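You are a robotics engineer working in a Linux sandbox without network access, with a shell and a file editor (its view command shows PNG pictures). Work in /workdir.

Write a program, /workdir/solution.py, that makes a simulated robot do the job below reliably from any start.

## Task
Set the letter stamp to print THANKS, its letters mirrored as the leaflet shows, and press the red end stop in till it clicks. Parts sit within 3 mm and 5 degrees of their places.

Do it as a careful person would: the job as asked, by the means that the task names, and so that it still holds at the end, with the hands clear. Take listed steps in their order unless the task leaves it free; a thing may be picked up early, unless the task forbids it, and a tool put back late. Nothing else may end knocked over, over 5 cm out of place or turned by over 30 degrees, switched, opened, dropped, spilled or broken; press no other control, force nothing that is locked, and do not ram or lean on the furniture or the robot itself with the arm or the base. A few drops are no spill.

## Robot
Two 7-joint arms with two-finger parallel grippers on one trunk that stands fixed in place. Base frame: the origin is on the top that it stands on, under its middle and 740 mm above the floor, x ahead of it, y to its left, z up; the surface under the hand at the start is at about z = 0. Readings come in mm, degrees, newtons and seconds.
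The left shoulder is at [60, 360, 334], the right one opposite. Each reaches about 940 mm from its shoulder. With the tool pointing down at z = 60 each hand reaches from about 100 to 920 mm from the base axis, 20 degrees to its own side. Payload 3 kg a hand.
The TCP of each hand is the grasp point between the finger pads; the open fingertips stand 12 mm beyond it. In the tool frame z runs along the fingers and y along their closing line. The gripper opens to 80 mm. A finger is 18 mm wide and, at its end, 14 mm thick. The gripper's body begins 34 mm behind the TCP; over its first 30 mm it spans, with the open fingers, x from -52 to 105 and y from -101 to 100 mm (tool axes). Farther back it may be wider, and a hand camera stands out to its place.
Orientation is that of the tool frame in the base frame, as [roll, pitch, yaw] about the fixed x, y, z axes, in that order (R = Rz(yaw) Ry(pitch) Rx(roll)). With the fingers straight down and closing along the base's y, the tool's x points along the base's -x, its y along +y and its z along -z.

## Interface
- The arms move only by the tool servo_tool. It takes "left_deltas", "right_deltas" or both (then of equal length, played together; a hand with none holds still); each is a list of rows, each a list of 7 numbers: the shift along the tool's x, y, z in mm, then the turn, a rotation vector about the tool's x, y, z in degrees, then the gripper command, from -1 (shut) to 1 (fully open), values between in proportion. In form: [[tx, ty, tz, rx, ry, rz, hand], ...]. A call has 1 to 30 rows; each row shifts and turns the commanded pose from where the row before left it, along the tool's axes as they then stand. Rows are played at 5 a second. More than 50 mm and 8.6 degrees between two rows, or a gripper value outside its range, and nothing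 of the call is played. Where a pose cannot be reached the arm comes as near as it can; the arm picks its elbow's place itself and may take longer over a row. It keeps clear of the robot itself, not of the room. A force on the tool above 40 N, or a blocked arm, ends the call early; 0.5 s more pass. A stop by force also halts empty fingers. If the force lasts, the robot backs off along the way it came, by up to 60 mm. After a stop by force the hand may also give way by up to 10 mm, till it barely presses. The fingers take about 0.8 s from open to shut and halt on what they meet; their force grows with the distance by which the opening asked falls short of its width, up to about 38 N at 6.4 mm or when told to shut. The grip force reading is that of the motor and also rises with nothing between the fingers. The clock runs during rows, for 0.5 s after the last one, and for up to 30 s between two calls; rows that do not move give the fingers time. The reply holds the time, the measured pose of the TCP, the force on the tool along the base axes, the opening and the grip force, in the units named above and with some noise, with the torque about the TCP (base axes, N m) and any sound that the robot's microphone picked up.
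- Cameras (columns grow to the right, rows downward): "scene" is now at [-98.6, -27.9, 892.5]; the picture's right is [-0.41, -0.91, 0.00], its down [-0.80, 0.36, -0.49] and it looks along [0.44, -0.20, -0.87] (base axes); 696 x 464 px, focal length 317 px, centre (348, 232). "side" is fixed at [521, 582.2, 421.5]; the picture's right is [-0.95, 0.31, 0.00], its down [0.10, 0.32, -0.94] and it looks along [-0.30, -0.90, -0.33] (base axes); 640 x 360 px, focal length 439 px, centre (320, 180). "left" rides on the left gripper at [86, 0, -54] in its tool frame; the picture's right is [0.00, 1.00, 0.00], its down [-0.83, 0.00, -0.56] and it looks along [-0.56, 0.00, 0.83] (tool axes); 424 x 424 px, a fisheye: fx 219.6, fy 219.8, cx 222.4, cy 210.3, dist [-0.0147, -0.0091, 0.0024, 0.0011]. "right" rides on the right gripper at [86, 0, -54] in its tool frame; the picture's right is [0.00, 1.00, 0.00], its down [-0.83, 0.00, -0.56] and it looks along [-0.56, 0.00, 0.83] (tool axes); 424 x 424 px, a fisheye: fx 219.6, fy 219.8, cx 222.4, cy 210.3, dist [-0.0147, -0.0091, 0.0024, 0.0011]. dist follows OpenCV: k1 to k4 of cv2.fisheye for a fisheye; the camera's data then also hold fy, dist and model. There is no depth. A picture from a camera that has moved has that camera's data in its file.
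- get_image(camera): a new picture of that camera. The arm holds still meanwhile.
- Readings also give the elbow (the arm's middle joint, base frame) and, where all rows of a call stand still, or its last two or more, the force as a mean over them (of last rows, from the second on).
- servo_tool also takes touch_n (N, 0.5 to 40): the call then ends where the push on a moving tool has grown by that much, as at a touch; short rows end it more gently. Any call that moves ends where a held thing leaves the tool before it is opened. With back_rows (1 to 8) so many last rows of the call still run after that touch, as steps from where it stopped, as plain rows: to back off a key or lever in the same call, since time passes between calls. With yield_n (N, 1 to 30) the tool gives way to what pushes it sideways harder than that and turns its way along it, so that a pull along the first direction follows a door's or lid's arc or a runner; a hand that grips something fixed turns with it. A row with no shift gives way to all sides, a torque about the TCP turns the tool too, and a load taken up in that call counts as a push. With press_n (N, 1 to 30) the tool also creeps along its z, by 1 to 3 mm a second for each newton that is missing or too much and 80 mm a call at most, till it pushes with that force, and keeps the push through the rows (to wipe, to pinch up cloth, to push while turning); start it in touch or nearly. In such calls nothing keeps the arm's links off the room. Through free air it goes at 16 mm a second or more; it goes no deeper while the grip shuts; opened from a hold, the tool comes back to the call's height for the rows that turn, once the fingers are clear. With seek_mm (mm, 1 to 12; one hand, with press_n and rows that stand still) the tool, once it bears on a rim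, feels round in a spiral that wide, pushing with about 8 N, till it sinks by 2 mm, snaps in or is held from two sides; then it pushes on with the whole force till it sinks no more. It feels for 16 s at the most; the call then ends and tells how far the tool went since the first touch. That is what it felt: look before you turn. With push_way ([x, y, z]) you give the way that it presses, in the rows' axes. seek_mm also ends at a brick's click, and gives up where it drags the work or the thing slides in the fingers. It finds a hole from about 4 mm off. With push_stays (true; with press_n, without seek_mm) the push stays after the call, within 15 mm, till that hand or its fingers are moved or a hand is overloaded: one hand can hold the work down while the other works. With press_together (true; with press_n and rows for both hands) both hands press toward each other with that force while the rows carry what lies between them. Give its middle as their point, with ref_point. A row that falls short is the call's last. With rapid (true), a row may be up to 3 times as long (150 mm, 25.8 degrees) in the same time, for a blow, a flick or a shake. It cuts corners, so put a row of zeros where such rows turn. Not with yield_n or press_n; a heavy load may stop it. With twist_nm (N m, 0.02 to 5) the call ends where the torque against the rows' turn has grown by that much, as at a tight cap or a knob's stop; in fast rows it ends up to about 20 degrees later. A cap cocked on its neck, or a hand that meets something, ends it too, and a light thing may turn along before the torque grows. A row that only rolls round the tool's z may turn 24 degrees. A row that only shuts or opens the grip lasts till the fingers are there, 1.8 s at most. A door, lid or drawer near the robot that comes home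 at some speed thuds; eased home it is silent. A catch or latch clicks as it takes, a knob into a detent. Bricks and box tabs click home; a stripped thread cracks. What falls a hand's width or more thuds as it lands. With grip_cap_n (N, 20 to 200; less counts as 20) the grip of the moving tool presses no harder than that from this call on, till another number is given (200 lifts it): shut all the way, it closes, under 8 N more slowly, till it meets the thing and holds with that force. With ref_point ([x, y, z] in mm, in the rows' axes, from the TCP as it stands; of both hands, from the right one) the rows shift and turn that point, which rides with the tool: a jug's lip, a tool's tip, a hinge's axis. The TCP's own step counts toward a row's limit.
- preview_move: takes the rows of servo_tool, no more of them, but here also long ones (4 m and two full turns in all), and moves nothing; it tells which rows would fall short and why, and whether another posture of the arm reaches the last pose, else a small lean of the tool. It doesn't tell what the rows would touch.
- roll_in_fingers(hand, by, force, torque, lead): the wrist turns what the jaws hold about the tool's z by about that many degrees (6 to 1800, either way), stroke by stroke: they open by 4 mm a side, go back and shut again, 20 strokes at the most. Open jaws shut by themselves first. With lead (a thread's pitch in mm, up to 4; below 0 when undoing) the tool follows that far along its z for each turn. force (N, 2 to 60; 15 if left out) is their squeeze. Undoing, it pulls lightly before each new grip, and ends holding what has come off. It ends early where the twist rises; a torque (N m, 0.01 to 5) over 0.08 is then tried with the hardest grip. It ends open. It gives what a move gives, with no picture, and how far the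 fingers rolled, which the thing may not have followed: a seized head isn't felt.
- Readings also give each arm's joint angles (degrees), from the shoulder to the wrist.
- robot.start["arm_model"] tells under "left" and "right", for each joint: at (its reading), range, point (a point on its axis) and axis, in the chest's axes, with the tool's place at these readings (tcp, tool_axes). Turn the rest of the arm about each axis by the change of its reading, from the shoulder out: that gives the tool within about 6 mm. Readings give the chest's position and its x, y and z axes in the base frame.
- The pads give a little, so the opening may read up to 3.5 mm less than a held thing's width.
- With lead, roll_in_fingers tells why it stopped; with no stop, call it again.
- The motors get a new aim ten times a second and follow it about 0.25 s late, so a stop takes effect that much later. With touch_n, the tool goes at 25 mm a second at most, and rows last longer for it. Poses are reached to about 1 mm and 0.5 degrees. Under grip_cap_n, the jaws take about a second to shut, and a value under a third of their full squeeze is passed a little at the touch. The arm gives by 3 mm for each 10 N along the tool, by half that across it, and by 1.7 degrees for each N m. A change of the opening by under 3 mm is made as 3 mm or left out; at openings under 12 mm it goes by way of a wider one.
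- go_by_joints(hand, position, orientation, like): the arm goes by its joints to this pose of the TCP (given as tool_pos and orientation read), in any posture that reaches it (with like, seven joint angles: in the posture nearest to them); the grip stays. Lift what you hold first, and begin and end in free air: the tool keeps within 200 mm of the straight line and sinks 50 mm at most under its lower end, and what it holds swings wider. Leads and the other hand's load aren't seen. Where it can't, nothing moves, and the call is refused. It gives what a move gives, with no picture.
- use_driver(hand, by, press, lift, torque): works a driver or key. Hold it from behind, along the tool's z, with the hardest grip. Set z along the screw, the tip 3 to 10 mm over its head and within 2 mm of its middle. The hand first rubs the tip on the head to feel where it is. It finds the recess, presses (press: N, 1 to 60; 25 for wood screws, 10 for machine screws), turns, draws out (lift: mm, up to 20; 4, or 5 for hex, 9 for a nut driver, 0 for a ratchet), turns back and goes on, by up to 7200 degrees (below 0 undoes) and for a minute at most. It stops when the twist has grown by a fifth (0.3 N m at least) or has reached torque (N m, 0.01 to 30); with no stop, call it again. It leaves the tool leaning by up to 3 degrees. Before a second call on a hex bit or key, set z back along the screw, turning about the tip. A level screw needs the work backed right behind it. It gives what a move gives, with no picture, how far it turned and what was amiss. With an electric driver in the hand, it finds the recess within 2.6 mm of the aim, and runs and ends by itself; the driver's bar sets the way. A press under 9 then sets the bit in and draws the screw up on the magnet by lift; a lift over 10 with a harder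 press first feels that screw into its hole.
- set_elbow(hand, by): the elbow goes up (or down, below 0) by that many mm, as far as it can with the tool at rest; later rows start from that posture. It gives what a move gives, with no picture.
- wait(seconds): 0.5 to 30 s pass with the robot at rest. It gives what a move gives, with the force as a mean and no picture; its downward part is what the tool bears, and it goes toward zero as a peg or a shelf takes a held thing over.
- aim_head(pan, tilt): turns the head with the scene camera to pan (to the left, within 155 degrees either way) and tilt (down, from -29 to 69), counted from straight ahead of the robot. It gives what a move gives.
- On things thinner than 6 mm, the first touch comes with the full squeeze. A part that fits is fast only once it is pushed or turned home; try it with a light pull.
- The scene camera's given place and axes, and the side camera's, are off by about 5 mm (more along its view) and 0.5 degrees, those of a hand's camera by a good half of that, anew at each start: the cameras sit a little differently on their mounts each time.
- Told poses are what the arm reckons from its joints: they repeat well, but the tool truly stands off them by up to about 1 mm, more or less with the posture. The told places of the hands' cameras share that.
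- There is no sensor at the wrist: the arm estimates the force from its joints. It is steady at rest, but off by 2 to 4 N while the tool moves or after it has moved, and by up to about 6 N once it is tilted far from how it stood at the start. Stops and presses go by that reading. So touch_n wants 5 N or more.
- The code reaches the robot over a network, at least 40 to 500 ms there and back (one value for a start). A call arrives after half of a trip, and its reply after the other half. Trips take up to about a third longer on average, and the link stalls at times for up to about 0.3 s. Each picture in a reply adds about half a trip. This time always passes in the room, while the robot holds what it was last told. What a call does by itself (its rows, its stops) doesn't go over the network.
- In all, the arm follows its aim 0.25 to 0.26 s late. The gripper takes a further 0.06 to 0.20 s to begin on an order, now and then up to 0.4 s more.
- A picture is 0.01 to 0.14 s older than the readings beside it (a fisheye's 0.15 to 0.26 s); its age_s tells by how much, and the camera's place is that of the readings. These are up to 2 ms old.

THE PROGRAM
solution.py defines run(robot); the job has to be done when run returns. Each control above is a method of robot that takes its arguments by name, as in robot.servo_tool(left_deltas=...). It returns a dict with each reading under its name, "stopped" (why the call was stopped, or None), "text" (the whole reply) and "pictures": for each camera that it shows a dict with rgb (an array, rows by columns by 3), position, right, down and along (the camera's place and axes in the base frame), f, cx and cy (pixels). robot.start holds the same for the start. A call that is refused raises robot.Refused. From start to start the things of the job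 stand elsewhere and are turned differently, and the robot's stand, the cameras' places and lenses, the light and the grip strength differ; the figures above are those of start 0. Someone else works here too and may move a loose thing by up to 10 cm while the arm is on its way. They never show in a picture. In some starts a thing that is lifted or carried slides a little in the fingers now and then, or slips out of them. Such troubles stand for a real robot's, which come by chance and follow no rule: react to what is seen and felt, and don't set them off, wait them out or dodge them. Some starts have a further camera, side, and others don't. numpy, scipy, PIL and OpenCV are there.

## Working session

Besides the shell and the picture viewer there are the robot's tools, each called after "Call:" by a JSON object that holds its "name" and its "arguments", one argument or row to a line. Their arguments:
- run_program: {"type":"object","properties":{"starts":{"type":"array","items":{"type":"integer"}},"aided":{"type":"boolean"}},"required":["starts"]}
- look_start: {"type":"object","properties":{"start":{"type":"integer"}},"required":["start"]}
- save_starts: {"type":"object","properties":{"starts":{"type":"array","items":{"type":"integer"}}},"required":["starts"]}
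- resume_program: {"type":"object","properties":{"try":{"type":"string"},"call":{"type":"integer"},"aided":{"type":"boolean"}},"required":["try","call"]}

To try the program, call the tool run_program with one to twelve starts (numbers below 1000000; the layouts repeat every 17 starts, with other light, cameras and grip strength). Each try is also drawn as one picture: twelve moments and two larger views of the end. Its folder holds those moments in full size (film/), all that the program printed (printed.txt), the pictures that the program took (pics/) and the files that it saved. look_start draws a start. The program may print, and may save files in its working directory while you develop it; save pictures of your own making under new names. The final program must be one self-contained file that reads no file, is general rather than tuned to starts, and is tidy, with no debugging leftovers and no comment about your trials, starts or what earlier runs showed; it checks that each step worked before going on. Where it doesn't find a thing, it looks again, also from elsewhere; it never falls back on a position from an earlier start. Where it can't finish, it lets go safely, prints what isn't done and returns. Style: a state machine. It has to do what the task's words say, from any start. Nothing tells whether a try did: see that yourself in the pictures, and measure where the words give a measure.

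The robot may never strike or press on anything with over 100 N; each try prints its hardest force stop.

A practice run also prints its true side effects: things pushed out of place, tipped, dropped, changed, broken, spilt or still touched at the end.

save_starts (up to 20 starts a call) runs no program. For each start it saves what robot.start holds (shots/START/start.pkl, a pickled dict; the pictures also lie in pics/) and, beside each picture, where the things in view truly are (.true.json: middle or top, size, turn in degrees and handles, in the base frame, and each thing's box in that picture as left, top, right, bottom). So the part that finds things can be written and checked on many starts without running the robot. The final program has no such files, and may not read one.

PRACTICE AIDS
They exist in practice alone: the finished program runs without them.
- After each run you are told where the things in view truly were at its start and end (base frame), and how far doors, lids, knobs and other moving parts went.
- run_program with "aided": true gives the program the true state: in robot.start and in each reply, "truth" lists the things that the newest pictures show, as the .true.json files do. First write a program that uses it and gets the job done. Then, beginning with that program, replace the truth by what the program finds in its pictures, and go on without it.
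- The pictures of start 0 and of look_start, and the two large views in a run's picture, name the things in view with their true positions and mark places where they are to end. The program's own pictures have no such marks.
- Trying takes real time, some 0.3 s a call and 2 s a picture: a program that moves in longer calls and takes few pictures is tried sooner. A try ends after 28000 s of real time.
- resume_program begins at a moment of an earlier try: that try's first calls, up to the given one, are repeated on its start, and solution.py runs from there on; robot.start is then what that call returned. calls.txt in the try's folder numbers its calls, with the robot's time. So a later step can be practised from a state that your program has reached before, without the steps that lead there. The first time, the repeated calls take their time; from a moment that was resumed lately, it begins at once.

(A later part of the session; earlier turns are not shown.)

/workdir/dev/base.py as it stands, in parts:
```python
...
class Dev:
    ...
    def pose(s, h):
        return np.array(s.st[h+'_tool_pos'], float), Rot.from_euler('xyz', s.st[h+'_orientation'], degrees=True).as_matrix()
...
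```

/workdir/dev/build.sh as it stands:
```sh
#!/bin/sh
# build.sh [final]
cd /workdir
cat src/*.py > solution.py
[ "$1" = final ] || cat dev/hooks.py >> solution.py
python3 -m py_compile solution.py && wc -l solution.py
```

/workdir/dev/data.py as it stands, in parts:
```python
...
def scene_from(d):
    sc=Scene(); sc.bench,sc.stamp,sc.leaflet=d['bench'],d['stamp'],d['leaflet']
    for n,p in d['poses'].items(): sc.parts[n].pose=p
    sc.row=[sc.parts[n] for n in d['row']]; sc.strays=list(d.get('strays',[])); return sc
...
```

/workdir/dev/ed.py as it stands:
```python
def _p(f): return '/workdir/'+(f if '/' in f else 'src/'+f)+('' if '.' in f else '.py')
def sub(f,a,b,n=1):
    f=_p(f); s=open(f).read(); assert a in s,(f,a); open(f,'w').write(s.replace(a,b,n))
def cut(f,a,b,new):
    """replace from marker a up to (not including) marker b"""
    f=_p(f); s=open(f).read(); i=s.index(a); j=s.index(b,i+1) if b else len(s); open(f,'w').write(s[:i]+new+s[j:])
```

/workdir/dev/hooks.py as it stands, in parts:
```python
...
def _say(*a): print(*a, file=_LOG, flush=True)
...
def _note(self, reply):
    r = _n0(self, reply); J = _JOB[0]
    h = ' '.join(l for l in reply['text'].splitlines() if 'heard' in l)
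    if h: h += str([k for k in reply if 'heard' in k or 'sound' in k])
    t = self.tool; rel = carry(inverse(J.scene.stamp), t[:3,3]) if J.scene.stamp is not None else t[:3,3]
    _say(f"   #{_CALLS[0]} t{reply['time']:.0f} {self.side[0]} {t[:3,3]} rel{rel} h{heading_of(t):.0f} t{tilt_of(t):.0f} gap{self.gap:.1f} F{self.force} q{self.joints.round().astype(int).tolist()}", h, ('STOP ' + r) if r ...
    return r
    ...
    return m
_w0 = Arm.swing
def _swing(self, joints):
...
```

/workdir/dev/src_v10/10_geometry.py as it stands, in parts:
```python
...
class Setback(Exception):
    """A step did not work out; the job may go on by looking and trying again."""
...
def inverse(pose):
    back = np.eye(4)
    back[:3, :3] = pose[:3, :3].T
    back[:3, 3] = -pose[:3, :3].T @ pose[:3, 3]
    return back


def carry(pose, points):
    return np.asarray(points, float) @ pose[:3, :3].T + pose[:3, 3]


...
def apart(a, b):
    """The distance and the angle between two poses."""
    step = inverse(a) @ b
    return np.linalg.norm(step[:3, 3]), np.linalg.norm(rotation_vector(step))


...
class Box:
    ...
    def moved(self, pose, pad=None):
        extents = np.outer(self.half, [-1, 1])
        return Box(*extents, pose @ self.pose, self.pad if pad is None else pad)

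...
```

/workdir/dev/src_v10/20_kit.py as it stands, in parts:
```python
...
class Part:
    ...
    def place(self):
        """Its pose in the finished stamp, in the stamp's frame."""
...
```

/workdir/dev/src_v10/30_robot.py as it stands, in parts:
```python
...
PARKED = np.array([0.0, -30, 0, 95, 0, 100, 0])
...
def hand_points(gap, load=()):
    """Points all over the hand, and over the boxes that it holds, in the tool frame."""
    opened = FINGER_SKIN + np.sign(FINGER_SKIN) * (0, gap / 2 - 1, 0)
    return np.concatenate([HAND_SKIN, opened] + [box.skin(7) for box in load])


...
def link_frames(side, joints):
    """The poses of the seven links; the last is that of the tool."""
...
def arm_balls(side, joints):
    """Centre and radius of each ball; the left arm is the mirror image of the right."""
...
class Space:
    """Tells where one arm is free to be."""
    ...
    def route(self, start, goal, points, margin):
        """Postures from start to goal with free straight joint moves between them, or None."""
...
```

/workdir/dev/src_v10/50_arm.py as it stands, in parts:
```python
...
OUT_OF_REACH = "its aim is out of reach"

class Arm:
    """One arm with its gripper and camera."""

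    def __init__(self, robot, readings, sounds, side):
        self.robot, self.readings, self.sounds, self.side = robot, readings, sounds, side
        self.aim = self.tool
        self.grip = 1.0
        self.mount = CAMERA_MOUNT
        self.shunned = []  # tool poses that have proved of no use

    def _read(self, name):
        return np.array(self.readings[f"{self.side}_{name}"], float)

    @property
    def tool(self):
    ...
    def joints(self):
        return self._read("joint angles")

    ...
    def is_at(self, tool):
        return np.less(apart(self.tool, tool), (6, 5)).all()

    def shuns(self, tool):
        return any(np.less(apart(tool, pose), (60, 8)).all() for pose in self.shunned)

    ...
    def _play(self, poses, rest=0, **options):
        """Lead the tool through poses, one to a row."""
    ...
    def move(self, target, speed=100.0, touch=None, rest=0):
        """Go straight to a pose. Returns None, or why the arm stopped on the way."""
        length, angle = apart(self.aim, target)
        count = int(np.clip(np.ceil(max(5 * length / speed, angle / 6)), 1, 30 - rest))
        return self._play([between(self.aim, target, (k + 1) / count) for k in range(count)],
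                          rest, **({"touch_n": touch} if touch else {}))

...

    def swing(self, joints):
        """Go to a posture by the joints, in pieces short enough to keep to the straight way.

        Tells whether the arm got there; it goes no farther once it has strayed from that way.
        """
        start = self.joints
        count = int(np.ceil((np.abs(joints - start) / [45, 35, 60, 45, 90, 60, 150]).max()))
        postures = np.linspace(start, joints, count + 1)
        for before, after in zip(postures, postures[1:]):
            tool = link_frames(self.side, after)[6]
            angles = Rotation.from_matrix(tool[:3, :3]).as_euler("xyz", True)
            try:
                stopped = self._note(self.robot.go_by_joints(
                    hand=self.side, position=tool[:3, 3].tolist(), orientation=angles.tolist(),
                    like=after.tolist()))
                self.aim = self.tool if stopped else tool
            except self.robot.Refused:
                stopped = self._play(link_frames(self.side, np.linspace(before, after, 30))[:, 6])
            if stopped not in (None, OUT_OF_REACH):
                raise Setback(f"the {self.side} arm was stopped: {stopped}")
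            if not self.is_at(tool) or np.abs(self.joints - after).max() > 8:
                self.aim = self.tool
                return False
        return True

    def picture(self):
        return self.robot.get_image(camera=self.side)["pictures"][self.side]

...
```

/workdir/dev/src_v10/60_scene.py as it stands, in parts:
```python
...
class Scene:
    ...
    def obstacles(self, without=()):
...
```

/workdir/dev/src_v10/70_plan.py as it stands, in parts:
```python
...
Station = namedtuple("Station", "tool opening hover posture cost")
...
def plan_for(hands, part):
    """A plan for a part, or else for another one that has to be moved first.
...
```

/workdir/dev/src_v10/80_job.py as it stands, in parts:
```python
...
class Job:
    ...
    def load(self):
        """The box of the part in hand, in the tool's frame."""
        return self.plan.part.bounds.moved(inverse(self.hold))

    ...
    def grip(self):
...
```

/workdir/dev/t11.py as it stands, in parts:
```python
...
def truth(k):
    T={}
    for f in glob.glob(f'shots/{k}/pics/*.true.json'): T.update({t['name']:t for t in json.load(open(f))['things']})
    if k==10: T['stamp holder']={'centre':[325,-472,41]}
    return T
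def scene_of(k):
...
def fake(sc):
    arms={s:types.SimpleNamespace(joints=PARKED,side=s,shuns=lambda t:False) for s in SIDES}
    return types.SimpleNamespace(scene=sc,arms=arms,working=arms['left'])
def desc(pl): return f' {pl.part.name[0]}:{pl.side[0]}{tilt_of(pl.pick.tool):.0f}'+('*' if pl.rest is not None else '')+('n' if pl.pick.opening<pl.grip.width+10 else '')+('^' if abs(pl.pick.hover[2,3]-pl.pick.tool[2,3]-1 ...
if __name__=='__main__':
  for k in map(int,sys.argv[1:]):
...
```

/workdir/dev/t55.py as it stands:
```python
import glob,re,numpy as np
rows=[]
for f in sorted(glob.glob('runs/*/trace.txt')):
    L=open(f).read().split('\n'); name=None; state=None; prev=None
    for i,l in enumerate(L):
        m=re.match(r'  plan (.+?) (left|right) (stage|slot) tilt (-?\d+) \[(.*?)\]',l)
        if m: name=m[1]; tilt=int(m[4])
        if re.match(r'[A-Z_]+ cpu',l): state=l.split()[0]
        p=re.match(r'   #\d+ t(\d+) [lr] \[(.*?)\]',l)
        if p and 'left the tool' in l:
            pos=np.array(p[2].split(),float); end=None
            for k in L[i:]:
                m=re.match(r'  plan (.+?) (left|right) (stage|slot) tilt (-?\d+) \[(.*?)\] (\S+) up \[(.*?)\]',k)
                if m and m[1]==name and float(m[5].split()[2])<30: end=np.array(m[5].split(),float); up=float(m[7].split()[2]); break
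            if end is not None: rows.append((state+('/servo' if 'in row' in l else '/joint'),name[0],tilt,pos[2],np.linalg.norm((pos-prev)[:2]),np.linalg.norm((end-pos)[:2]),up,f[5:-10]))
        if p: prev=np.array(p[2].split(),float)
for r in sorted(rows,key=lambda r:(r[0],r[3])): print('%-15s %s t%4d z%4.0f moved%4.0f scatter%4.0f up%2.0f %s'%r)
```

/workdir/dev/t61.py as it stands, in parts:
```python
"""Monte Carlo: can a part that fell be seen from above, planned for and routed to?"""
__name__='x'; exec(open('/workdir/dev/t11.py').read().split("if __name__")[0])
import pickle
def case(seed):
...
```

```bash
cd /workdir && python3 - <<'EOF'
exec(open('/workdir/dev/ed.py').read())
cut('50_arm','    def swing(self, joints):','    def picture(self):','''    def _lead(self, joints):
        """Lead the tool slowly along the way that it takes as the joints turn to a posture."""
        def way(rows):
            return link_frames(self.side, np.linspace(self.joints, joints, rows + 1))[:, 6]

        tools = way(10)
        length, angle = np.sum(list(map(apart, tools, tools[1:])), 0)
        return self._play(way(row_count(length, angle, self.CARRYING_SPEED))[1:])

    def _turn_joints(self, joints):
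        tool = link_frames(self.side, joints)[6]
        angles = Rotation.from_matrix(tool[:3, :3]).as_euler("xyz", True)
        try:
            stopped = self._note(self.robot.go_by_joints(
                hand=self.side, position=tool[:3, 3].tolist(), orientation=angles.tolist(),
                like=joints.tolist()))
        except self.robot.Refused:
            return self._lead(joints)
        self.aim = self.tool if stopped else tool
        return stopped

    def swing(self, joints):
        """Go to a posture by the joints, in pieces short enough to keep to the straight way.

        A part in the fingers is led along slowly, so that it does not fly far if it slips out.
        Tells whether the arm got there; it goes no farther once it has strayed from that way.
        """
        start, laden = self.joints, self.holding
        count = int(np.ceil((np.abs(joints - start) / self.LONGEST_TURNS).max() * (1 + laden)))
        for posture in np.linspace(start, joints, count + 1)[1:]:
            stopped = self._lead(posture) if laden else None
            if stopped in (None, OUT_OF_REACH) and not (laden and self.is_in(posture)):
                stopped = self._turn_joints(posture)
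            if stopped not in (None, OUT_OF_REACH):
                raise Setback(f"the {self.side} arm was stopped: {stopped}")
            if not self.is_in(posture):
                self.aim = self.tool
                return False
        return True

''')
sub('50_arm','''    def shuns(self, tool):''','''    def is_in(self, posture):
        return (self.is_at(link_frames(self.side, posture)[6])
                and np.abs(self.joints - posture).max() <= 8)

    def shuns(self, tool):''')
sub('50_arm','''    """One arm with its gripper and camera."""

''','''    """One arm with its gripper and camera."""

    CARRYING_SPEED = 50.0
    LONGEST_TURNS = (45, 35, 60, 45, 90, 60, 150)  # of each joint, in one go

''')
sub('50_arm','''

class Arm:''','''

def row_count(length, angle, speed):
    return int(np.clip(np.ceil(max(5 * length / speed, angle / 6)), 1, 28))


class Arm:''')
sub('50_arm','''        length, angle = apart(self.aim, target)
        count = int(np.clip(np.ceil(max(5 * length / speed, angle / 6)), 1, 30 - rest))
''','''        count = row_count(*apart(self.aim, target), speed)
''')
sub('dev/hooks.py','''_w0 = Arm.swing''','''_e0 = Arm._lead
def _lead(self, joints):
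    r = _e0(self, joints); _say(f'   led dev {np.abs(self.joints - joints).max():.0f} elbow {np.linalg.norm(arm_balls(self.side, joints)[9, :3] - arm_balls(self.side, self.joints)[9, :3]):.0f}'); return r
Arm._lead = _lead
_w0 = Arm.swing''')
EOF
grep -n 'rest=' src/*.py; dev/build.sh
```

```text
src/50_arm.py:63:    def _play(self, poses, rest=0, **options):
src/50_arm.py:84:    def move(self, target, speed=100.0, touch=None, rest=0):
src/80_job.py:406:        arm.go(fingertips_at(14), speed=25, touch=self.TOUCH, rest=2)
src/80_job.py:409:            stopped = arm.move(fingertips_at(height), speed=6, rest=2)
src/80_job.py:461:        self.plan = plan._replace(put=put, rest=rest)
2193 solution.py
```

Call:
{"name": "run_program", "arguments": {
  "starts": [316,409,503,554,571,630,644,649]
}}

```text
start 316: the program ran to its end; ended at 674 s after 360 calls; force stops 0; side effects: none; picture: runs/029_start316/film.png
truly, at the start (base frame, mm): letter t block middle [161.0, -576.0, 15.0], turned -126.0 degrees; letter h block middle [444.0, -475.0, 15.0], turned -37.0 degrees; letter a block middle [418.0, -612.0, 15.0], turned 117.0 degrees; letter n block middle [355.0, -218.0, 15.0], turned -58.0 degrees; letter k block middle [439.0, -364.0, 15.0], turned 73.0 degrees; letter s block middle [219.0, -476.0, 15.0], turned 47.0 degrees; end stop middle [217.0, -340.0, 8.0], turned 40.0 degrees; gold diamond middle [410.0, -87.0, 13.0], turned -96.0 degrees; gold diamond middle [410.0, -2.0, 13.0], turned -111.0 degrees; sample mosaic middle [567.0, 148.0, 68.0], turned -90.0 degrees; beige diamond middle [335.0, -87.0, 8.0], turned -83.0 degrees; gold diamond middle [335.0, -2.0, 13.0], turned -101.0 degrees; letter r block middle [265.0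, -677.0, 15.0], turned -86.0 degrees; letter e block middle [335.0, -262.0, 15.0], turned -96.0 degrees; black diamond middle [260.0, -87.0, 17.0], turned -88.0 degrees; stamp leaflet middle [607.0, -441.0, 133.0], turned -93.0 degrees
truly, at the end (base frame, mm): letter t block middle [326.0, -538.0, 79.0], turned -90.0 degrees; letter h block middle [326.0, -516.0, 79.0], turned -90.0 degrees; letter a block middle [325.0, -491.0, 79.0], turned -90.0 degrees; letter n block middle [326.0, -466.0, 79.0], turned -90.0 degrees; letter k block middle [325.0, -442.0, 79.0], turned -90.0 degrees; letter s block middle [326.0, -421.0, 79.0], turned -90.0 degrees; end stop middle [325.0, -403.0, 71.0], turned -90.0 degrees
GRIP: the right arm was stopped: stopped in row 9 (right hand): the held thing left the tool; the commanded pose is now the measured one
The letter T is in the slot.
The letter H is in the slot.
The letter A is in the slot.
The letter N is in the slot.
The letter K is in the slot.
The letter S is in the slot.
GRIP: the left arm was stopped: stopped in row 6 (left hand): the held thing left the tool; the commanded pose is now the measured one
The end stop is in the slot.
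Done: the stamp is set to THANKS and its end stop has clicked.

start 409: the program ran to its end; ended at 1289 s after 749 calls; force stops 0; side effects: none; picture: runs/029_start409/film.png
truly, at the start (base frame, mm): letter t block middle [228.0, -47.0, 15.0], turned -57.0 degrees; letter h block middle [364.0, -178.0, 15.0], turned 53.0 degrees; letter a block middle [393.0, -290.0, 15.0], turned 151.0 degrees; letter n block middle [151.0, -219.0, 15.0], turned 151.0 degrees; letter k block middle [288.0, -384.0, 15.0], turned 23.0 degrees; letter s block middle [129.0, -26.0, 15.0], turned 39.0 degrees; end stop middle [128.0, -147.0, 8.0], turned -29.0 degrees; stamp leaflet middle [537.0, -108.0, 133.0], turned -91.0 degrees; letter r block middle [215.0, -427.0, 15.0], turned -86.0 degrees; stamp holder middle [275.0, -222.0, 41.0], turned -90.0 degrees; letter e block middle [285.0, -12.0, 15.0], turned -96.0 degrees; gold diamond middle [360.0, 163.0, 13.0], turned -96.0 degrees
truly, at the end (base frame, mm): letter t block middle [276.0, -290.0, 79.0], turned -90.0 degrees; letter h block middle [276.0, -268.0, 79.0], turned -90.0 degrees; letter a block middle [276.0, -243.0, 79.0], turned -90.0 degrees; letter n block middle [275.0, -217.0, 79.0], turned 90.0 degrees; letter k block middle [276.0, -193.0, 79.0], turned -90.0 degrees; letter s block middle [14.0, 140.0, 10.0], turned 62.0 degrees; end stop middle [137.0, -148.0, 8.0], turned 5.0 degrees
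The letter T is in the slot.
GRIP: the fingers missed the letter H
The letter H is in the slot.
The letter A is in the slot.
The letter N is in the slot.
The letter K is in the slot.
GRIP: the left arm was stopped: stopped in row 7 (left hand): the held thing left the tool; the commanded pose is now the measured one
SEARCH: the left arm has no free way
CARRY: the left arm was stopped: stopped in row 5 (left hand): the held thing left the tool; the commanded pose is now the measured one
CHOOSE: no hand reaches the letter S
CHOOSE: no hand reaches the letter S
GRIP: the right arm was stopped: stopped in row 9 (right hand): the held thing left the tool; the commanded pose is now the measured one
GRIP: the right arm was stopped: stopped in row 6 (right hand): the held thing left the tool; the commanded pose is now the measured one
CARRY: the left arm was stopped: stopped in row 10 (left hand): the held thing left the tool; the commanded pose is now the measured one
CARRY: the left arm was stopped: stopped in row 4 (left hand): the held thing left the tool; the commanded pose is now the measured one
CARRY: the left arm was stopped: stopped in row 8 (left hand): the held thing left the tool; the commanded pose is now the measured one
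CARRY: the left arm was stopped: stopped in row 12 (left hand): the held thing left the tool; the commanded pose is now the measured one
SEARCH: the letter S was not found
SEARCH: the letter S was not found
SEARCH: the letter S was not found
Not done: the letter S is not in its place; the end stop is not in its place; the end stop has not clicked.

start 503: the program ran to its end; ended at 766 s after 436 calls; force stops 0; side effects: none; picture: runs/029_start503/film.png
truly, at the start (base frame, mm): letter t block middle [161.0, -576.0, 15.0], turned -126.0 degrees; letter h block middle [444.0, -475.0, 15.0], turned -37.0 degrees; letter a block middle [418.0, -612.0, 15.0], turned 117.0 degrees; letter n block middle [355.0, -218.0, 15.0], turned -58.0 degrees; letter k block middle [439.0, -364.0, 15.0], turned 73.0 degrees; letter s block middle [219.0, -476.0, 15.0], turned 47.0 degrees; end stop middle [217.0, -340.0, 8.0], turned 40.0 degrees; gold diamond middle [410.0, -87.0, 13.0], turned -96.0 degrees; gold diamond middle [410.0, -2.0, 13.0], turned -111.0 degrees; letter r block middle [265.0, -677.0, 15.0], turned -86.0 degrees; sample mosaic middle [567.0, 148.0, 68.0], turned -90.0 degrees; beige diamond middle [335.0, -87.0, 8.0], turned -83.0 degrees; gold diamond middle [335.0, -2.0, 13.0], turned -101.0 degrees; letter e block middle [335.0, -262.0, 15.0], turned -96.0 degrees; black diamond middle [260.0, -87.0, 17.0], turned -88.0 degrees; black diamond middle [260.0, -2.0, 17.0], turned -97.0 degrees
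truly, at the end (base frame, mm): letter t block middle [326.0, -539.0, 79.0], turned -90.0 degrees; letter h block middle [326.0, -517.0, 79.0], turned -90.0 degrees; letter a block middle [326.0, -492.0, 79.0], turned -90.0 degrees; letter n block middle [326.0, -466.0, 79.0], turned -90.0 degrees; letter k block middle [326.0, -442.0, 79.0], turned -90.0 degrees; letter s block middle [326.0, -422.0, 79.0], turned -90.0 degrees; end stop middle [325.0, -402.0, 71.0], turned -89.0 degrees
The letter T is in the slot.
The letter H is in the slot.
The letter A is in the slot.
The letter N is in the slot.
The letter K is in the slot.
CARRY: the right arm was stopped: stopped in row 1 (right hand): the held thing left the tool; the commanded pose is now the measured one
The letter S is in the slot.
CARRY: the left arm was stopped: stopped in row 5 (left hand): the held thing left the tool; the commanded pose is now the measured one
CARRY: the left arm was stopped: stopped in row 9 (left hand): the held thing left the tool; the commanded pose is now the measured one
GRIP: the left arm was stopped: stopped in row 6 (left hand): the held thing left the tool; the commanded pose is now the measured one
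AIM: the end stop is not seen between the fingers
The end stop is in the slot.
Done: the stamp is set to THANKS and its end stop has clicked.

start 554: the program ran to its end; ended at 806 s after 421 calls; force stops 0; side effects: none; picture: runs/029_start554/film.png
truly, at the start (base frame, mm): letter t block middle [161.0, -576.0, 15.0], turned -126.0 degrees; letter h block middle [444.0, -475.0, 15.0], turned -37.0 degrees; letter a block middle [418.0, -612.0, 15.0], turned 117.0 degrees; letter n block middle [355.0, -218.0, 15.0], turned -58.0 degrees; letter k block middle [439.0, -364.0, 15.0], turned 73.0 degrees; letter s block middle [219.0, -476.0, 15.0], turned 47.0 degrees; end stop middle [217.0, -340.0, 8.0], turned 40.0 degrees; sample mosaic middle [567.0, 148.0, 68.0], turned -90.0 degrees; letter r block middle [265.0, -677.0, 15.0], turned -86.0 degrees; gold diamond middle [410.0, -2.0, 13.0], turned -111.0 degrees; gold diamond middle [410.0, -87.0, 13.0], turned -96.0 degrees
truly, at the end (base frame, mm): letter t block middle [326.0, -539.0, 79.0], turned -90.0 degrees; letter h block middle [326.0, -517.0, 79.0], turned -90.0 degrees; letter a block middle [326.0, -492.0, 79.0], turned -90.0 degrees; letter n block middle [325.0, -466.0, 79.0], turned -90.0 degrees; letter k block middle [325.0, -443.0, 79.0], turned -90.0 degrees; letter s block middle [325.0, -422.0, 79.0], turned -90.0 degrees; end stop middle [325.0, -403.0, 71.0], turned 90.0 degrees
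The letter T is in the slot.
The letter H is in the slot.
The letter A is in the slot.
CARRY: the left arm was stopped: stopped in row 3 (left hand): the held thing left the tool; the commanded pose is now the measured one
SEARCH: the left arm has no free way
The letter N is in the slot.
CARRY: the right arm was stopped: stopped in row 6 (right hand): the held thing left the tool; the commanded pose is now the measured one
The letter K is in the slot.
The letter S is in the slot.
The end stop is in the slot.
Done: the stamp is set to THANKS and its end stop has clicked.

start 571: the program ran to its end; ended at 962 s after 555 calls; force stops 0; side effects: none; picture: runs/029_start571/film.png
truly, at the start (base frame, mm): letter t block middle [161.0, -576.0, 15.0], turned -126.0 degrees; letter h block middle [444.0, -475.0, 15.0], turned -37.0 degrees; letter a block middle [418.0, -612.0, 15.0], turned 117.0 degrees; letter n block middle [355.0, -218.0, 15.0], turned -58.0 degrees; letter k block middle [439.0, -364.0, 15.0], turned 73.0 degrees; letter s block middle [219.0, -476.0, 15.0], turned 47.0 degrees; end stop middle [217.0, -340.0, 8.0], turned 40.0 degrees; letter r block middle [265.0, -677.0, 15.0], turned -86.0 degrees; gold diamond middle [410.0, -87.0, 13.0], turned -96.0 degrees; gold diamond middle [410.0, -2.0, 13.0], turned -111.0 degrees; sample mosaic middle [567.0, 148.0, 68.0], turned -90.0 degrees; beige diamond middle [335.0, -87.0, 8.0], turned -83.0 degrees; gold diamond middle [335.0, -2.0, 13.0], turned -101.0 degrees
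truly, at the end (base frame, mm): letter t block middle [326.0, -540.0, 79.0], turned -90.0 degrees; letter h block middle [325.0, -518.0, 79.0], turned -90.0 degrees; letter a block middle [326.0, -493.0, 79.0], turned -90.0 degrees; letter n block middle [325.0, -467.0, 79.0], turned -90.0 degrees; letter k block middle [326.0, -443.0, 79.0], turned -90.0 degrees; letter s block middle [326.0, -423.0, 79.0], turned -90.0 degrees; end stop middle [326.0, -403.0, 71.0], turned -90.0 degrees
The letter T is in the slot.
The letter H is in the slot.
CARRY: the right arm was stopped: stopped (right hand): the held thing left the tool; the commanded pose is now the measured one
CARRY: the right arm was stopped: stopped in row 5 (right hand): the held thing left the tool; the commanded pose is now the measured one
CARRY: the right arm was stopped: stopped in row 11 (right hand): the held thing left the tool; the commanded pose is now the measured one
GRIP: the right arm was stopped: stopped in row 7 (right hand): the held thing left the tool; the commanded pose is now the measured one
The letter A is in the slot.
The letter N is in the slot.
The letter K is in the slot.
The letter S is in the slot.
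GRIP: the left arm was stopped: stopped in row 9 (left hand): the held thing left the tool; the commanded pose is now the measured one
CARRY: the left arm was stopped: stopped in row 5 (left hand): the held thing left the tool; the commanded pose is now the measured one
CARRY: the left arm was stopped: stopped in row 8 (left hand): the held thing left the tool; the commanded pose is now the measured one
CARRY: the left arm was stopped: stopped in row 7 (left hand): the held thing left the tool; the commanded pose is now the measured one
The end stop is in the slot.
Done: the stamp is set to THANKS and its end stop has clicked.

start 630: the program ran to its end; ended at 758 s after 450 calls; force stops 0; side effects: none; picture: runs/029_start630/film.png
truly, at the start (base frame, mm): letter t block middle [228.0, -47.0, 15.0], turned -57.0 degrees; letter h block middle [364.0, -178.0, 15.0], turned 53.0 degrees; letter a block middle [393.0, -290.0, 15.0], turned 151.0 degrees; letter n block middle [151.0, -219.0, 15.0], turned 151.0 degrees; letter k block middle [288.0, -384.0, 15.0], turned 23.0 degrees; letter s block middle [129.0, -26.0, 15.0], turned 39.0 degrees; end stop middle [128.0, -147.0, 8.0], turned -29.0 degrees; stamp leaflet middle [537.0, -108.0, 133.0], turned -91.0 degrees; letter r block middle [215.0, -427.0, 15.0], turned -86.0 degrees; stamp holder middle [275.0, -222.0, 41.0], turned -90.0 degrees; letter e block middle [285.0, -12.0, 15.0], turned -96.0 degrees; gold diamond middle [360.0, 163.0, 13.0], turned -96.0 degrees
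truly, at the end (base frame, mm): letter t block middle [275.0, -290.0, 79.0], turned -90.0 degrees; letter h block middle [276.0, -268.0, 79.0], turned 90.0 degrees; letter a block middle [276.0, -243.0, 79.0], turned -90.0 degrees; letter n block middle [276.0, -217.0, 79.0], turned 90.0 degrees; letter k block middle [275.0, -193.0, 79.0], turned -90.0 degrees; letter s block middle [276.0, -173.0, 79.0], turned -90.0 degrees; end stop middle [276.0, -153.0, 71.0], turned 90.0 degrees
The letter T is in the slot.
SET_DOWN: the letter H has slipped out
The letter H is in the slot.
GRIP: the fingers missed the letter A
CARRY: the left arm was stopped: stopped in row 7 (left hand): the held thing left the tool; the commanded pose is now the measured one
CARRY: the left arm was stopped: stopped in row 13 (left hand): the held thing left the tool; the commanded pose is now the measured one
GRIP: the left arm was stopped: stopped in row 8 (left hand): the held thing left the tool; the commanded pose is now the measured one
CARRY: the left arm was stopped: stopped (left hand): the held thing left the tool; the commanded pose is now the measured one
The letter A is in the slot.
The letter N is in the slot.
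The letter K is in the slot.
The letter S is in the slot.
The end stop is in the slot.
Done: the stamp is set to THANKS and its end stop has clicked.

start 644: the program ran to its end; ended at 379 s after 240 calls; force stops 0; side effects: none; picture: runs/029_start644/film.png
truly, at the start (base frame, mm): letter t block middle [352.0, -329.0, 15.0], turned -103.0 degrees; letter h block middle [191.0, -322.0, 15.0], turned 170.0 degrees; letter a block middle [221.0, -124.0, 15.0], turned -63.0 degrees; letter n block middle [185.0, -58.0, 15.0], turned -172.0 degrees; letter k block middle [244.0, -300.0, 15.0], turned -164.0 degrees; letter s block middle [258.0, -211.0, 15.0], turned -176.0 degrees; end stop middle [294.0, -21.0, 8.0], turned 101.0 degrees; stamp leaflet middle [594.0, -51.0, 133.0], turned -92.0 degrees; letter r block middle [265.0, -377.0, 15.0], turned -86.0 degrees; stamp holder middle [325.0, -172.0, 41.0], turned -90.0 degrees; letter e block middle [335.0, 38.0, 15.0], turned -96.0 degrees
truly, at the end (base frame, mm): letter t block middle [326.0, -239.0, 79.0], turned -90.0 degrees; letter h block middle [325.0, -217.0, 79.0], turned -90.0 degrees; letter a block middle [326.0, -192.0, 79.0], turned -90.0 degrees; letter n block middle [325.0, -167.0, 79.0], turned -90.0 degrees; letter k block middle [325.0, -143.0, 79.0], turned -90.0 degrees; letter s block middle [325.0, -123.0, 79.0], turned -90.0 degrees; end stop middle [325.0, -103.0, 71.0], turned 89.0 degrees
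The letter T is in the slot.
The letter H is in the slot.
The letter A is in the slot.
The letter N is in the slot.
The letter K is in the slot.
The letter S is in the slot.
The end stop is in the slot.
Done: the stamp is set to THANKS and its end stop has clicked.

start 649: the program ran to its end; ended at 736 s after 379 calls; force stops 0; side effects: none; picture: runs/029_start649/film.png
truly, at the start (base frame, mm): letter t block middle [205.0, -116.0, 15.0], turned 6.0 degrees; letter h block middle [221.0, -392.0, 15.0], turned 176.0 degrees; letter a block middle [433.0, -240.0, 15.0], turned -32.0 degrees; letter n block middle [278.0, 72.0, 15.0], turned -161.0 degrees; letter k block middle [315.0, -375.0, 15.0], turned 116.0 degrees; letter s block middle [145.0, -244.0, 15.0], turned -48.0 degrees; end stop middle [429.0, -136.0, 8.0], turned 127.0 degrees; stamp leaflet middle [600.0, -240.0, 133.0], turned -92.0 degrees; letter r block middle [265.0, -377.0, 15.0], turned -86.0 degrees; stamp holder middle [325.0, -172.0, 41.0], turned -90.0 degrees; letter e block middle [335.0, 38.0, 15.0], turned -96.0 degrees
truly, at the end (base frame, mm): letter t block middle [325.0, -240.0, 79.0], turned -90.0 degrees; letter h block middle [326.0, -218.0, 79.0], turned -90.0 degrees; letter a block middle [326.0, -193.0, 79.0], turned -90.0 degrees; letter n block middle [325.0, -167.0, 79.0], turned -90.0 degrees; letter k block middle [325.0, -143.0, 79.0], turned -90.0 degrees; letter s block middle [325.0, -123.0, 79.0], turned -90.0 degrees; end stop middle [325.0, -103.0, 71.0], turned 90.0 degrees
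The letter T is in the slot.
CARRY: the left arm was stopped: stopped in row 3 (left hand): the held thing left the tool; the commanded pose is now the measured one
GRIP: the left arm was stopped: stopped in row 9 (left hand): the held thing left the tool; the commanded pose is now the measured one
GRIP: the fingers missed the letter H
The letter H is in the slot.
The letter A is in the slot.
The letter N is in the slot.
The letter K is in the slot.
The letter S is in the slot.
The end stop is in the slot.
Done: the stamp is set to THANKS and its end stop has clicked.
```

```bash
cd /workdir && python3 dev/t55.py | grep 029_; cat runs/029_*/trace.txt | grep 'led dev' | awk '{d[NR]=$3; e[NR]=$5; if($3>8)n++; if($5>30)m++; if($5>60)k++} END{print NR, n, m, k}'; cat runs/029_*/trace.txt | grep -c STRAYED;  cat runs/029_*/trace.txt | grep 'led dev' | sort -k5 -n | tail -8; grep -n -E 'plan |SETBACK|known' runs/029_start409/trace.txt | tail -48 | cut -c1-210
```

```text
CARRY/joint     A t  24 z 178 moved   0 scatter 242 up 0 029_start630
CARRY/joint     A t   0 z 231 moved   0 scatter 132 up 0 029_start571
CARRY/servo     S t   0 z  66 moved   3 scatter   4 up 1 029_start503
CARRY/servo     e t -10 z 104 moved  43 scatter  46 up 0 029_start503
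CARRY/servo     e t   0 z 105 moved  57 scatter  28 up 0 029_start571
CARRY/servo     e t   0 z 106 moved  34 scatter 100 up 0 029_start571
CARRY/servo     e t -10 z 117 moved  64 scatter  50 up 0 029_start503
CARRY/servo     A t -32 z 120 moved   2 scatter   8 up 0 029_start571
CARRY/servo     S t -32 z 124 moved  13 scatter 212 up 0 029_start409
CARRY/servo     H t  30 z 124 moved  26 scatter  56 up 0 029_start649
CARRY/servo     N t  36 z 131 moved  27 scatter  78 up 0 029_start554
CARRY/servo     A t   0 z 132 moved 102 scatter 123 up 0 029_start630
CARRY/servo     K t  36 z 135 moved  57 scatter  28 up 0 029_start554
CARRY/servo     S t   0 z 146 moved  26 scatter 130 up 0 029_start409
CARRY/servo     S t   0 z 150 moved  82 scatter 124 up 0 029_start409
CARRY/servo     A t  30 z 155 moved  27 scatter  91 up 0 029_start571
CARRY/servo     e t   0 z 176 moved  55 scatter  17 up 0 029_start571
CARRY/servo     A t  24 z 177 moved  42 scatter  53 up 0 029_start630
CARRY/servo     S t  36 z 202 moved  14 scatter 150 up 0 029_start409
GRIP/servo      e t -10 z  70 moved  37 scatter  38 up-1 029_start316
GRIP/servo      S t  48 z  78 moved   1 scatter   8 up 0 029_start409
GRIP/servo      e t  30 z  83 moved   1 scatter  11 up 0 029_start503
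GRIP/servo      A t -32 z  85 moved   0 scatter  11 up 0 029_start571
GRIP/servo      S t  36 z  91 moved  41 scatter  25 up 1 029_start409
GRIP/servo      A t -18 z 108 moved   1 scatter  54 up 0 029_start630
GRIP/servo      e t -10 z 115 moved   0 scatter  68 up 0 029_start571
GRIP/servo      S t  48 z 117 moved   1 scatter  17 up 0 029_start409
GRIP/servo      H t -12 z 127 moved   1 scatter  11 up 1 029_start649
GRIP/servo      T t  36 z 129 moved   0 scatter 260 up 1 029_start316
SET_DOWN/servo  H t  10 z  42 moved   1 scatter  10 up 1 029_start630
349 174 119 41
13
   led dev 17 elbow 118
   led dev 22 elbow 121
   led dev 25 elbow 132
   led dev 29 elbow 135
   led dev 25 elbow 142
   led dev 24 elbow 145
   led dev 27 elbow 161
   led dev 32 elbow 200
471:  plan S left stage tilt 40 [  32.1 -215.9    9.5] -178 up [-1.  0.  0.] -> [175.  -45.   18.1] 40
516:  known {'S': (172.0, -44.0, 10.0, 67), 'E': (285.0, -11.0, 12.0, -96), 'R': (215.0, -427.0, 12.0, -87), 'end stop': (124.0, -145.0, 8.0, 151)} strays [array([ 310., -184.,   12.]), array([ 309. , -159.9,  
518:  plan S left stage tilt 0 [172.4 -44.    9.5] 67 up [-1.  0.  0.] -> [173.7 -42.8  19. ] 0
526:  plan S left stage tilt 0 [174.5 -44.   13. ] 156 up [0. 1. 0.] -> [173.7 -42.8  26. ] 0
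559:  known {'S': (172.0, -43.0, 13.0, 148), 'E': (285.0, -11.0, 12.0, -97), 'R': (215.0, -427.0, 12.0, -87), 'end stop': (124.0, -145.0, 8.0, 150)} strays [array([ 310., -184.,   12.]), array([ 309. , -159.9, 
561:  plan S right stage tilt 48 [172.5 -43.3  13. ] 148 up [0. 1. 0.] -> [176.4 -42.8  20.2] -32
571:  plan S right stage tilt 48 [170.8 -43.7   9.5] 59 up [-1.  0.  0.] -> [179.8 -42.8  20.2] -32
582:  SETBACK the right arm was stopped: stopped in row 9 (right hand): the held thing left the tool; the commanded pose is now the measured one
599:  known {'S': (162.0, -52.0, 10.0, 59), 'E': (285.0, -11.0, 12.0, -97), 'R': (215.0, -427.0, 12.0, -87), 'end stop': (124.0, -145.0, 8.0, 151)} strays [array([ 309.2, -268.8,   12. ]), array([ 308.7, -171. 
601:  plan S right stage tilt 53 [162.2 -52.    9.5] 59 up [-1.  0.  0.] -> [175.3 -40.   17.4] 53
635:  known {'S': (174.0, -43.0, 10.0, 59), 'E': (285.0, -11.0, 12.0, -97), 'R': (215.0, -427.0, 12.0, -87), 'end stop': (124.0, -145.0, 8.0, 151)} strays [array([ 309.2, -268.8,   12. ]), array([ 308.7, -171. 
637:  plan S right stage tilt 48 [173.7 -42.5   9.5] 59 up [-1.  0.  0.] -> [179.8 -42.8  20.2] -32
647:  SETBACK the right arm was stopped: stopped in row 6 (right hand): the held thing left the tool; the commanded pose is now the measured one
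662:  known {'S': (171.0, -44.0, 13.0, 80), 'E': (285.0, -11.0, 12.0, -97), 'R': (215.0, -427.0, 12.0, -87), 'end stop': (124.0, -145.0, 8.0, 151)} strays [array([ 309.2, -268.8,   12. ]), array([ 308.7, -171. 
664:  plan S right stage tilt -32 [170.9 -43.9  13. ] 80 up [0. 1. 0.] -> [175.2 -40.2  19.8] 48
700:  known {'S': (174.0, -42.0, 12.0, 149), 'E': (285.0, -11.0, 12.0, -97), 'R': (215.0, -427.0, 12.0, -87), 'end stop': (124.0, -145.0, 8.0, 152)} strays [array([ 309.2, -268.8,   12. ]), array([ 308.7, -171.
702:  plan S left slot tilt 0 [173.9 -42.2  12. ] 149 up [0. 0. 1.] -> [ 275.6 -172.    89. ] 0
722:  SETBACK the left arm was stopped: stopped in row 10 (left hand): the held thing left the tool; the commanded pose is now the measured one
751:  known {'S': (198.0, -236.0, 10.0, 36), 'E': (285.0, -11.0, 12.0, -96), 'R': (215.0, -427.0, 12.0, -87), 'end stop': (124.0, -145.0, 8.0, 150)} strays [array([ 309.2, -268.8,   12. ]), array([ 308.7, -171.
753:  plan S left stage tilt 0 [ 198.2 -235.9    9.5] 36 up [-1.  0.  0.] -> [173.7 -42.8  23. ] 0
760:  plan S left stage tilt 0 [ 198.4 -236.7    9.5] 42 up [-1.  0.  0.] -> [173.7 -42.8  23. ] 0
796:  known {'S': (173.0, -43.0, 10.0, -22), 'E': (285.0, -11.0, 12.0, -96), 'R': (215.0, -427.0, 12.0, -87), 'end stop': (124.0, -145.0, 8.0, 151)} strays [array([ 309.2, -268.8,   12. ]), array([ 308.7, -171.
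798:  plan S left stage tilt -32 [172.5 -43.1   9.5] -22 up [-1.  0.  0.] -> [179.3 -39.5  19.8] 48
833:  known {'S': (176.0, -41.0, 12.0, 31), 'E': (285.0, -11.0, 12.0, -96), 'R': (215.0, -427.0, 12.0, -87), 'end stop': (124.0, -145.0, 8.0, 151)} strays [array([ 309.2, -268.8,   12. ]), array([ 308.7, -171. 
835:  plan S left slot tilt 0 [176.2 -41.   12. ] 31 up [0. 0. 1.] -> [ 275.7 -171.9   89. ] 0
852:  SETBACK the left arm was stopped: stopped in row 4 (left hand): the held thing left the tool; the commanded pose is now the measured one
878:  known {'E': (285.0, -12.0, 12.0, -96), 'R': (215.0, -427.0, 12.0, -87), 'end stop': (124.0, -145.0, 8.0, 151)} strays [array([ 309.2, -268.8,   12. ]), array([ 308.7, -171. ,   12. ]), array([40.6,  4.5, 
891:  known {'S': (125.0, -213.0, 10.0, -38), 'E': (285.0, -12.0, 12.0, -96), 'R': (215.0, -427.0, 12.0, -87), 'end stop': (123.0, -145.0, 8.0, 151)} strays [array([ 309.2, -268.8,   12. ]), array([ 308.7, -171
893:  plan S left stage tilt -18 [ 124.8 -213.1    9.5] -38 up [-1.  0.  0.] -> [174.9 -42.8  18.8] -18
902:  plan S left stage tilt -18 [ 127.4 -211.    13. ] 53 up [-0.  1.  0.] -> [174.9 -42.8  25.8] -18
928:  known {'E': (285.0, -12.0, 12.0, -96), 'R': (215.0, -427.0, 12.0, -87), 'end stop': (124.0, -145.0, 8.0, 151)} strays [array([ 309.2, -268.8,   12. ]), array([ 308.7, -171. ,   12. ]), array([40.6,  4.5, 
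935:  known {'S': (170.0, -41.0, 9.0, -90), 'E': (285.0, -12.0, 12.0, -93), 'R': (215.0, -427.0, 12.0, -87), 'end stop': (124.0, -145.0, 8.0, 151)} strays [array([ 309.2, -268.8,   12. ]), array([ 308.7, -171. 
937:  plan S left stage tilt -32 [170.2 -41.1   9.5] -90 up [-1.  0.  0.] -> [179.3 -39.5  19.8] 48
958:  SETBACK the left arm was stopped: stopped in row 8 (left hand): the held thing left the tool; the commanded pose is now the measured one
980:  known {'E': (285.0, -12.0, 12.0, -93), 'R': (215.0, -427.0, 12.0, -87), 'end stop': (124.0, -145.0, 8.0, 151)} strays [array([ 309.2, -268.8,   12. ]), array([ 308.7, -171. ,   12. ]), array([40.6,  4.5, 
999:  known {'S': (0.0, -194.0, 10.0, -31), 'E': (285.0, -11.0, 12.0, -95), 'R': (215.0, -427.0, 12.0, -87), 'end stop': (124.0, -145.0, 8.0, 151)} strays [array([ 309.2, -268.8,   12. ]), array([ 308.7, -171. 
1001:  plan S left stage tilt -32 [   0.1 -193.8    9.5] -31 up [-1.  0.  0.] -> [175.8 -42.8  18.4] -32
1041:  known {'E': (285.0, -11.0, 12.0, -95), 'R': (215.0, -427.0, 12.0, -87), 'end stop': (124.0, -145.0, 8.0, 151)} strays [array([ 309.2, -268.8,   12. ]), array([ 308.7, -171. ,   12. ]), array([   3.1, -29
1048:  known {'S': (174.0, -41.0, 10.0, -90), 'E': (285.0, -12.0, 12.0, -95), 'R': (215.0, -427.0, 12.0, -87), 'end stop': (124.0, -145.0, 8.0, 151)} strays [array([ 309.2, -268.8,   12. ]), array([ 308.7, -171
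1050:  plan S left stage tilt -32 [173.8 -41.2   9.5] -90 up [-1.  0.  0.] -> [179.3 -39.5  19.8] 48
1068:  SETBACK the left arm was stopped: stopped in row 12 (left hand): the held thing left the tool; the commanded pose is now the measured one
1089:  known {'E': (285.0, -12.0, 12.0, -95), 'R': (215.0, -427.0, 12.0, -87), 'end stop': (124.0, -145.0, 8.0, 151)} strays [array([ 309.2, -268.8,   12. ]), array([ 308.7, -171. ,   12. ]), array([   3.1, -29
1167:  SETBACK the letter S was not found
1189:  known {'E': (285.0, -12.0, 12.0, -95), 'R': (215.0, -427.0, 12.0, -87), 'end stop': (133.0, -149.0, 8.0, -174)} strays [array([ 312.2, -168.1,   12. ]), array([ 311.8, -256.9,   12. ]), array([ 311.8, -1
1257:  SETBACK the letter S was not found
1279:  known {'E': (285.0, -12.0, 12.0, -95), 'R': (215.0, -427.0, 12.0, -86), 'end stop': (133.0, -149.0, 8.0, -174)} strays [array([ 311.8, -256.9,   12. ]), array([ 309.1, -197.3,   12. ]), array([ 309.1, -1
1357:  SETBACK the letter S was not found
1378:  known {'E': (285.0, -12.0, 12.0, -95), 'R': (215.0, -427.0, 12.0, -86), 'end stop': (133.0, -149.0, 8.0, -174)} strays [array([ 14.8, 123.1,  12. ]), array([ 315.3, -233.2,   12. ]), array([ 312.5, -266.
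```

```bash
cd /workdir && cp dev/src_v10/50_arm.py src/50_arm.py && python3 - <<'EOF'
exec(open('/workdir/dev/ed.py').read())
cut('dev/hooks.py','_e0 = Arm._lead','_w0 = Arm.swing','')
__name__='x'; exec(open('/workdir/dev/t11.py').read().split("if __name__")[0])
seen={}
for k in range(17):
    sc=scene_of(k)
    for f in glob.glob(f'shots/{k}/pics/*.true.json'):
        for t in json.load(open(f))['things']:
            if 'block' in t['name'] or 'stop' in t['name'] or 'leaflet' in t['name']: continue
            c=t.get('centre') or t.get('top'); b=carry(inverse(sc.bench),c).round(-1)
            seen.setdefault((t['name'],tuple(b.tolist()),str(t.get('size'))),set()).add(k)
for key,v in sorted(seen.items(),key=lambda kv:kv[0][1]): print(key,len(v))
EOF
```

```text
('sample mosaic', (-620.0, 240.0, 70.0), '[166.0, 140.0, 137.0]') 1
('gold diamond', (-470.0, 10.0, 10.0), '[58.0, 33.0, 25.0]') 2
('gold diamond', (-470.0, 80.0, 10.0), '[58.0, 33.0, 25.0]') 2
('gold diamond', (-470.0, 90.0, 10.0), '[58.0, 33.0, 25.0]') 1
('black diamond', (-380.0, -60.0, 20.0), '[58.0, 33.0, 34.0]') 1
('beige diamond', (-380.0, 10.0, 10.0), '[58.0, 33.0, 16.0]') 5
('gold diamond', (-380.0, 80.0, 10.0), '[58.0, 33.0, 25.0]') 12
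('gold diamond', (-380.0, 90.0, 10.0), '[58.0, 33.0, 25.0]') 1
('stamp holder', (0.0, 0.0, 40.0), '[169.0, 41.0, 69.0]') 16
```

View /workdir/runs/029_start409/film.png

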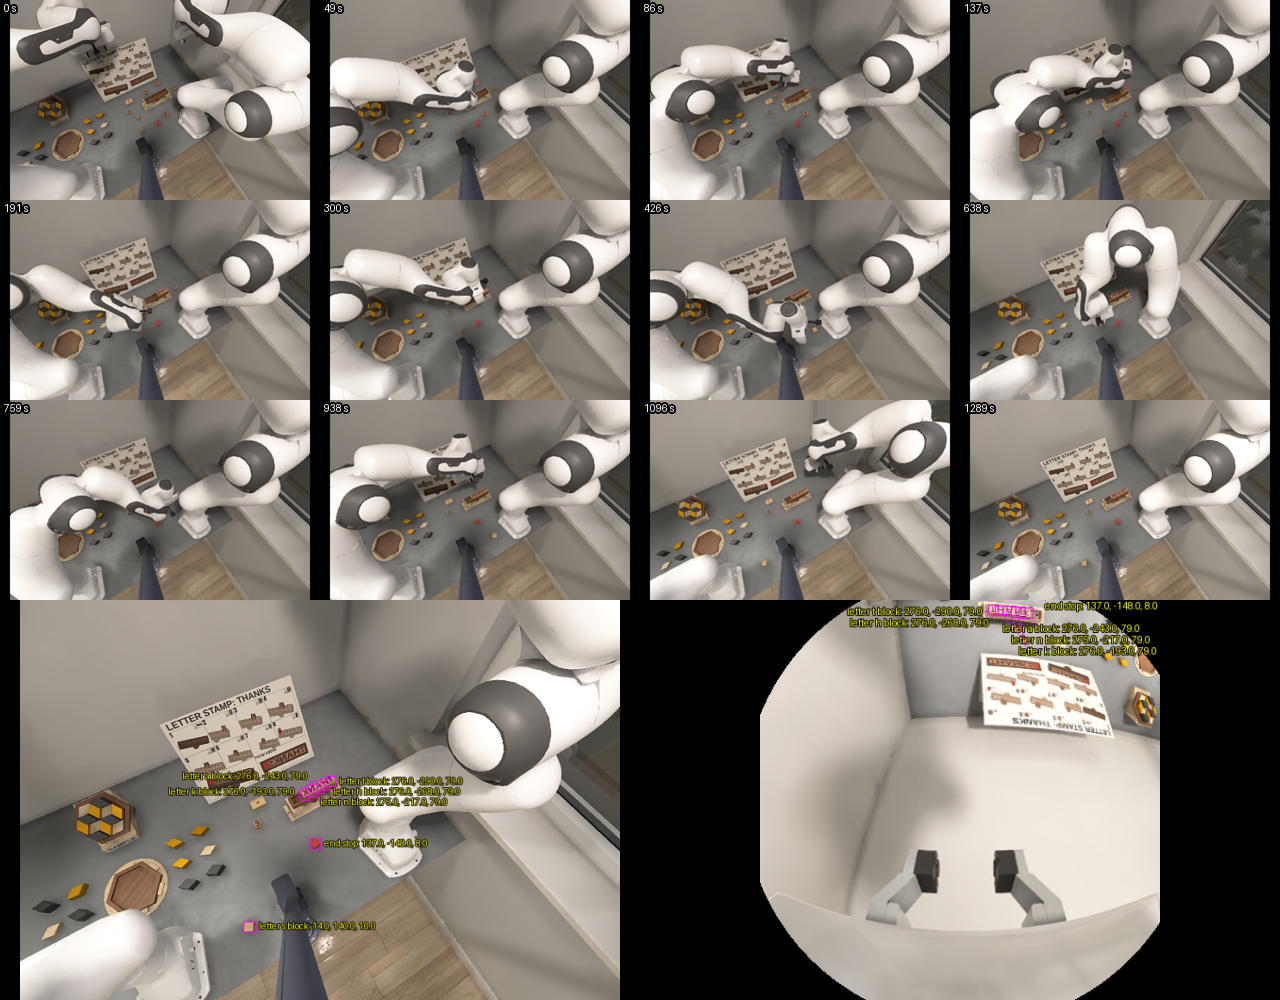

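```bash
cd /workdir
cat > dev/t64.py <<'EOF'
"""Collect carries (plans) for offline study."""
import sys; _a=sys.argv; sys.argv=['x']; exec(open('/workdir/dev/t61.py').read()); sys.argv=_a
out=[]
def keep(tag,sc,pl):
    out.append(dict(tag=tag,side=pl.side,name=pl.part.name,slot=pl.rest is None,pick=tuple(pl.pick),put=tuple(pl.put),hold=pl.grip.hold,width=pl.grip.width,
        bench=sc.bench,stamp=sc.stamp,leaflet=sc.leaflet,poses={n:None if p is pl.part else p.pose for n,p in sc.parts.items()},row=[p.name for p in sc.row]))
def flow(tag,sc,H,p):
    for step in range(5):
        pl=plan_for(H,p)
        if pl is None: break
        keep(tag,sc,pl); H.working.joints=PARKED; H.working=H.arms[pl.side]; H.working.joints=pl.put.posture
        if pl.rest is None: break
        pl.part.pose=pl.rest
    p.pose=sc.stamp@p.place(); sc.row.append(p)
if sys.argv[1]=='a':
    for k in range(17):
        sc=scene_of(k); H=fake(sc)
        for p in sc.wanted:
            if p.pose is not None: flow(f'L{k}',sc,H,p)
else:
    for seed in range(1000,1050):
        c=case(seed)
        if c: flow(f'F{seed}',c[1],fake(c[1]),c[2])
pickle.dump(out,open(f'/tmp/carries_{sys.argv[1]}.pkl','wb')); print(len(out))
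EOF
export OMP_NUM_THREADS=1 OPENBLAS_NUM_THREADS=1; (timeout 570 python3 dev/t64.py a > /tmp/a.txt 2>&1 &); timeout 570 python3 dev/t64.py b; sleep 5; cat /tmp/a.txt; pgrep -af t64
```

```text
147
161
```

```bash
cd /workdir && cat > dev/t65.py <<'EOF'
"""Heights of carries."""
__name__='x'; exec(open('/workdir/dev/t11.py').read().split("if __name__")[0]); import pickle
C=pickle.load(open('/tmp/carries_a.pkl','rb'))+pickle.load(open('/tmp/carries_b.pkl','rb'))
def setup(c):
    sc=scene_from(c); part=sc.parts[c['name']]; load=part.bounds.moved(inverse(c['hold']))
    return sc,Space(c['side'],sc.obstacles(),PARKED),hand_points(c['width'],[load]),load,Station(*c['pick']),Station(*c['put'])
def profile(sp,load,qs):
    Q=np.concatenate([np.linspace(a,b,int(np.abs(b-a).max()/2)+2) for a,b in zip(qs,qs[1:])]); T=link_frames(sp.side,Q)[:,6]
    z=T[:,2,:3]@load.pose[:3,3]+T[:,2,3]-12; return z.mean(),z.max()
def report(rows):
    R=np.array(rows,float)
    for tag,m in (('slot',R[:,0]==1),('table',R[:,0]==0)):
        print(tag,m.sum(),'mean',R[m,1].mean().round(),'peak pct 50/75/90/100',np.percentile(R[m,2],[50,75,90,100]).round(),'legs',np.bincount(R[m,3].astype(int)))
if sys.argv[0].endswith('t65.py'):
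    rows=[]; t0=time.time()
    for c in C:
        sc,sp,pts,load,pick,put=setup(c); r=sp.route(pick.posture,put.posture,pts,15) or sp.route(pick.posture,put.posture,pts,8)
        if r is None: print('none',c['tag']); continue
        rows.append((c['slot'],*profile(sp,load,[pick.posture,*r]),len(r)))
    report(rows); print(time.time()-t0)
EOF
OMP_NUM_THREADS=1 python3 dev/t65.py
```

```text
slot 169 mean 119.0 peak pct 50/75/90/100 [127. 141. 176. 386.] legs [  0  51 114   4]
table 139 mean 112.0 peak pct 50/75/90/100 [107. 138. 193. 598.] legs [ 0 71 51 11  6]
91.604074716568
```

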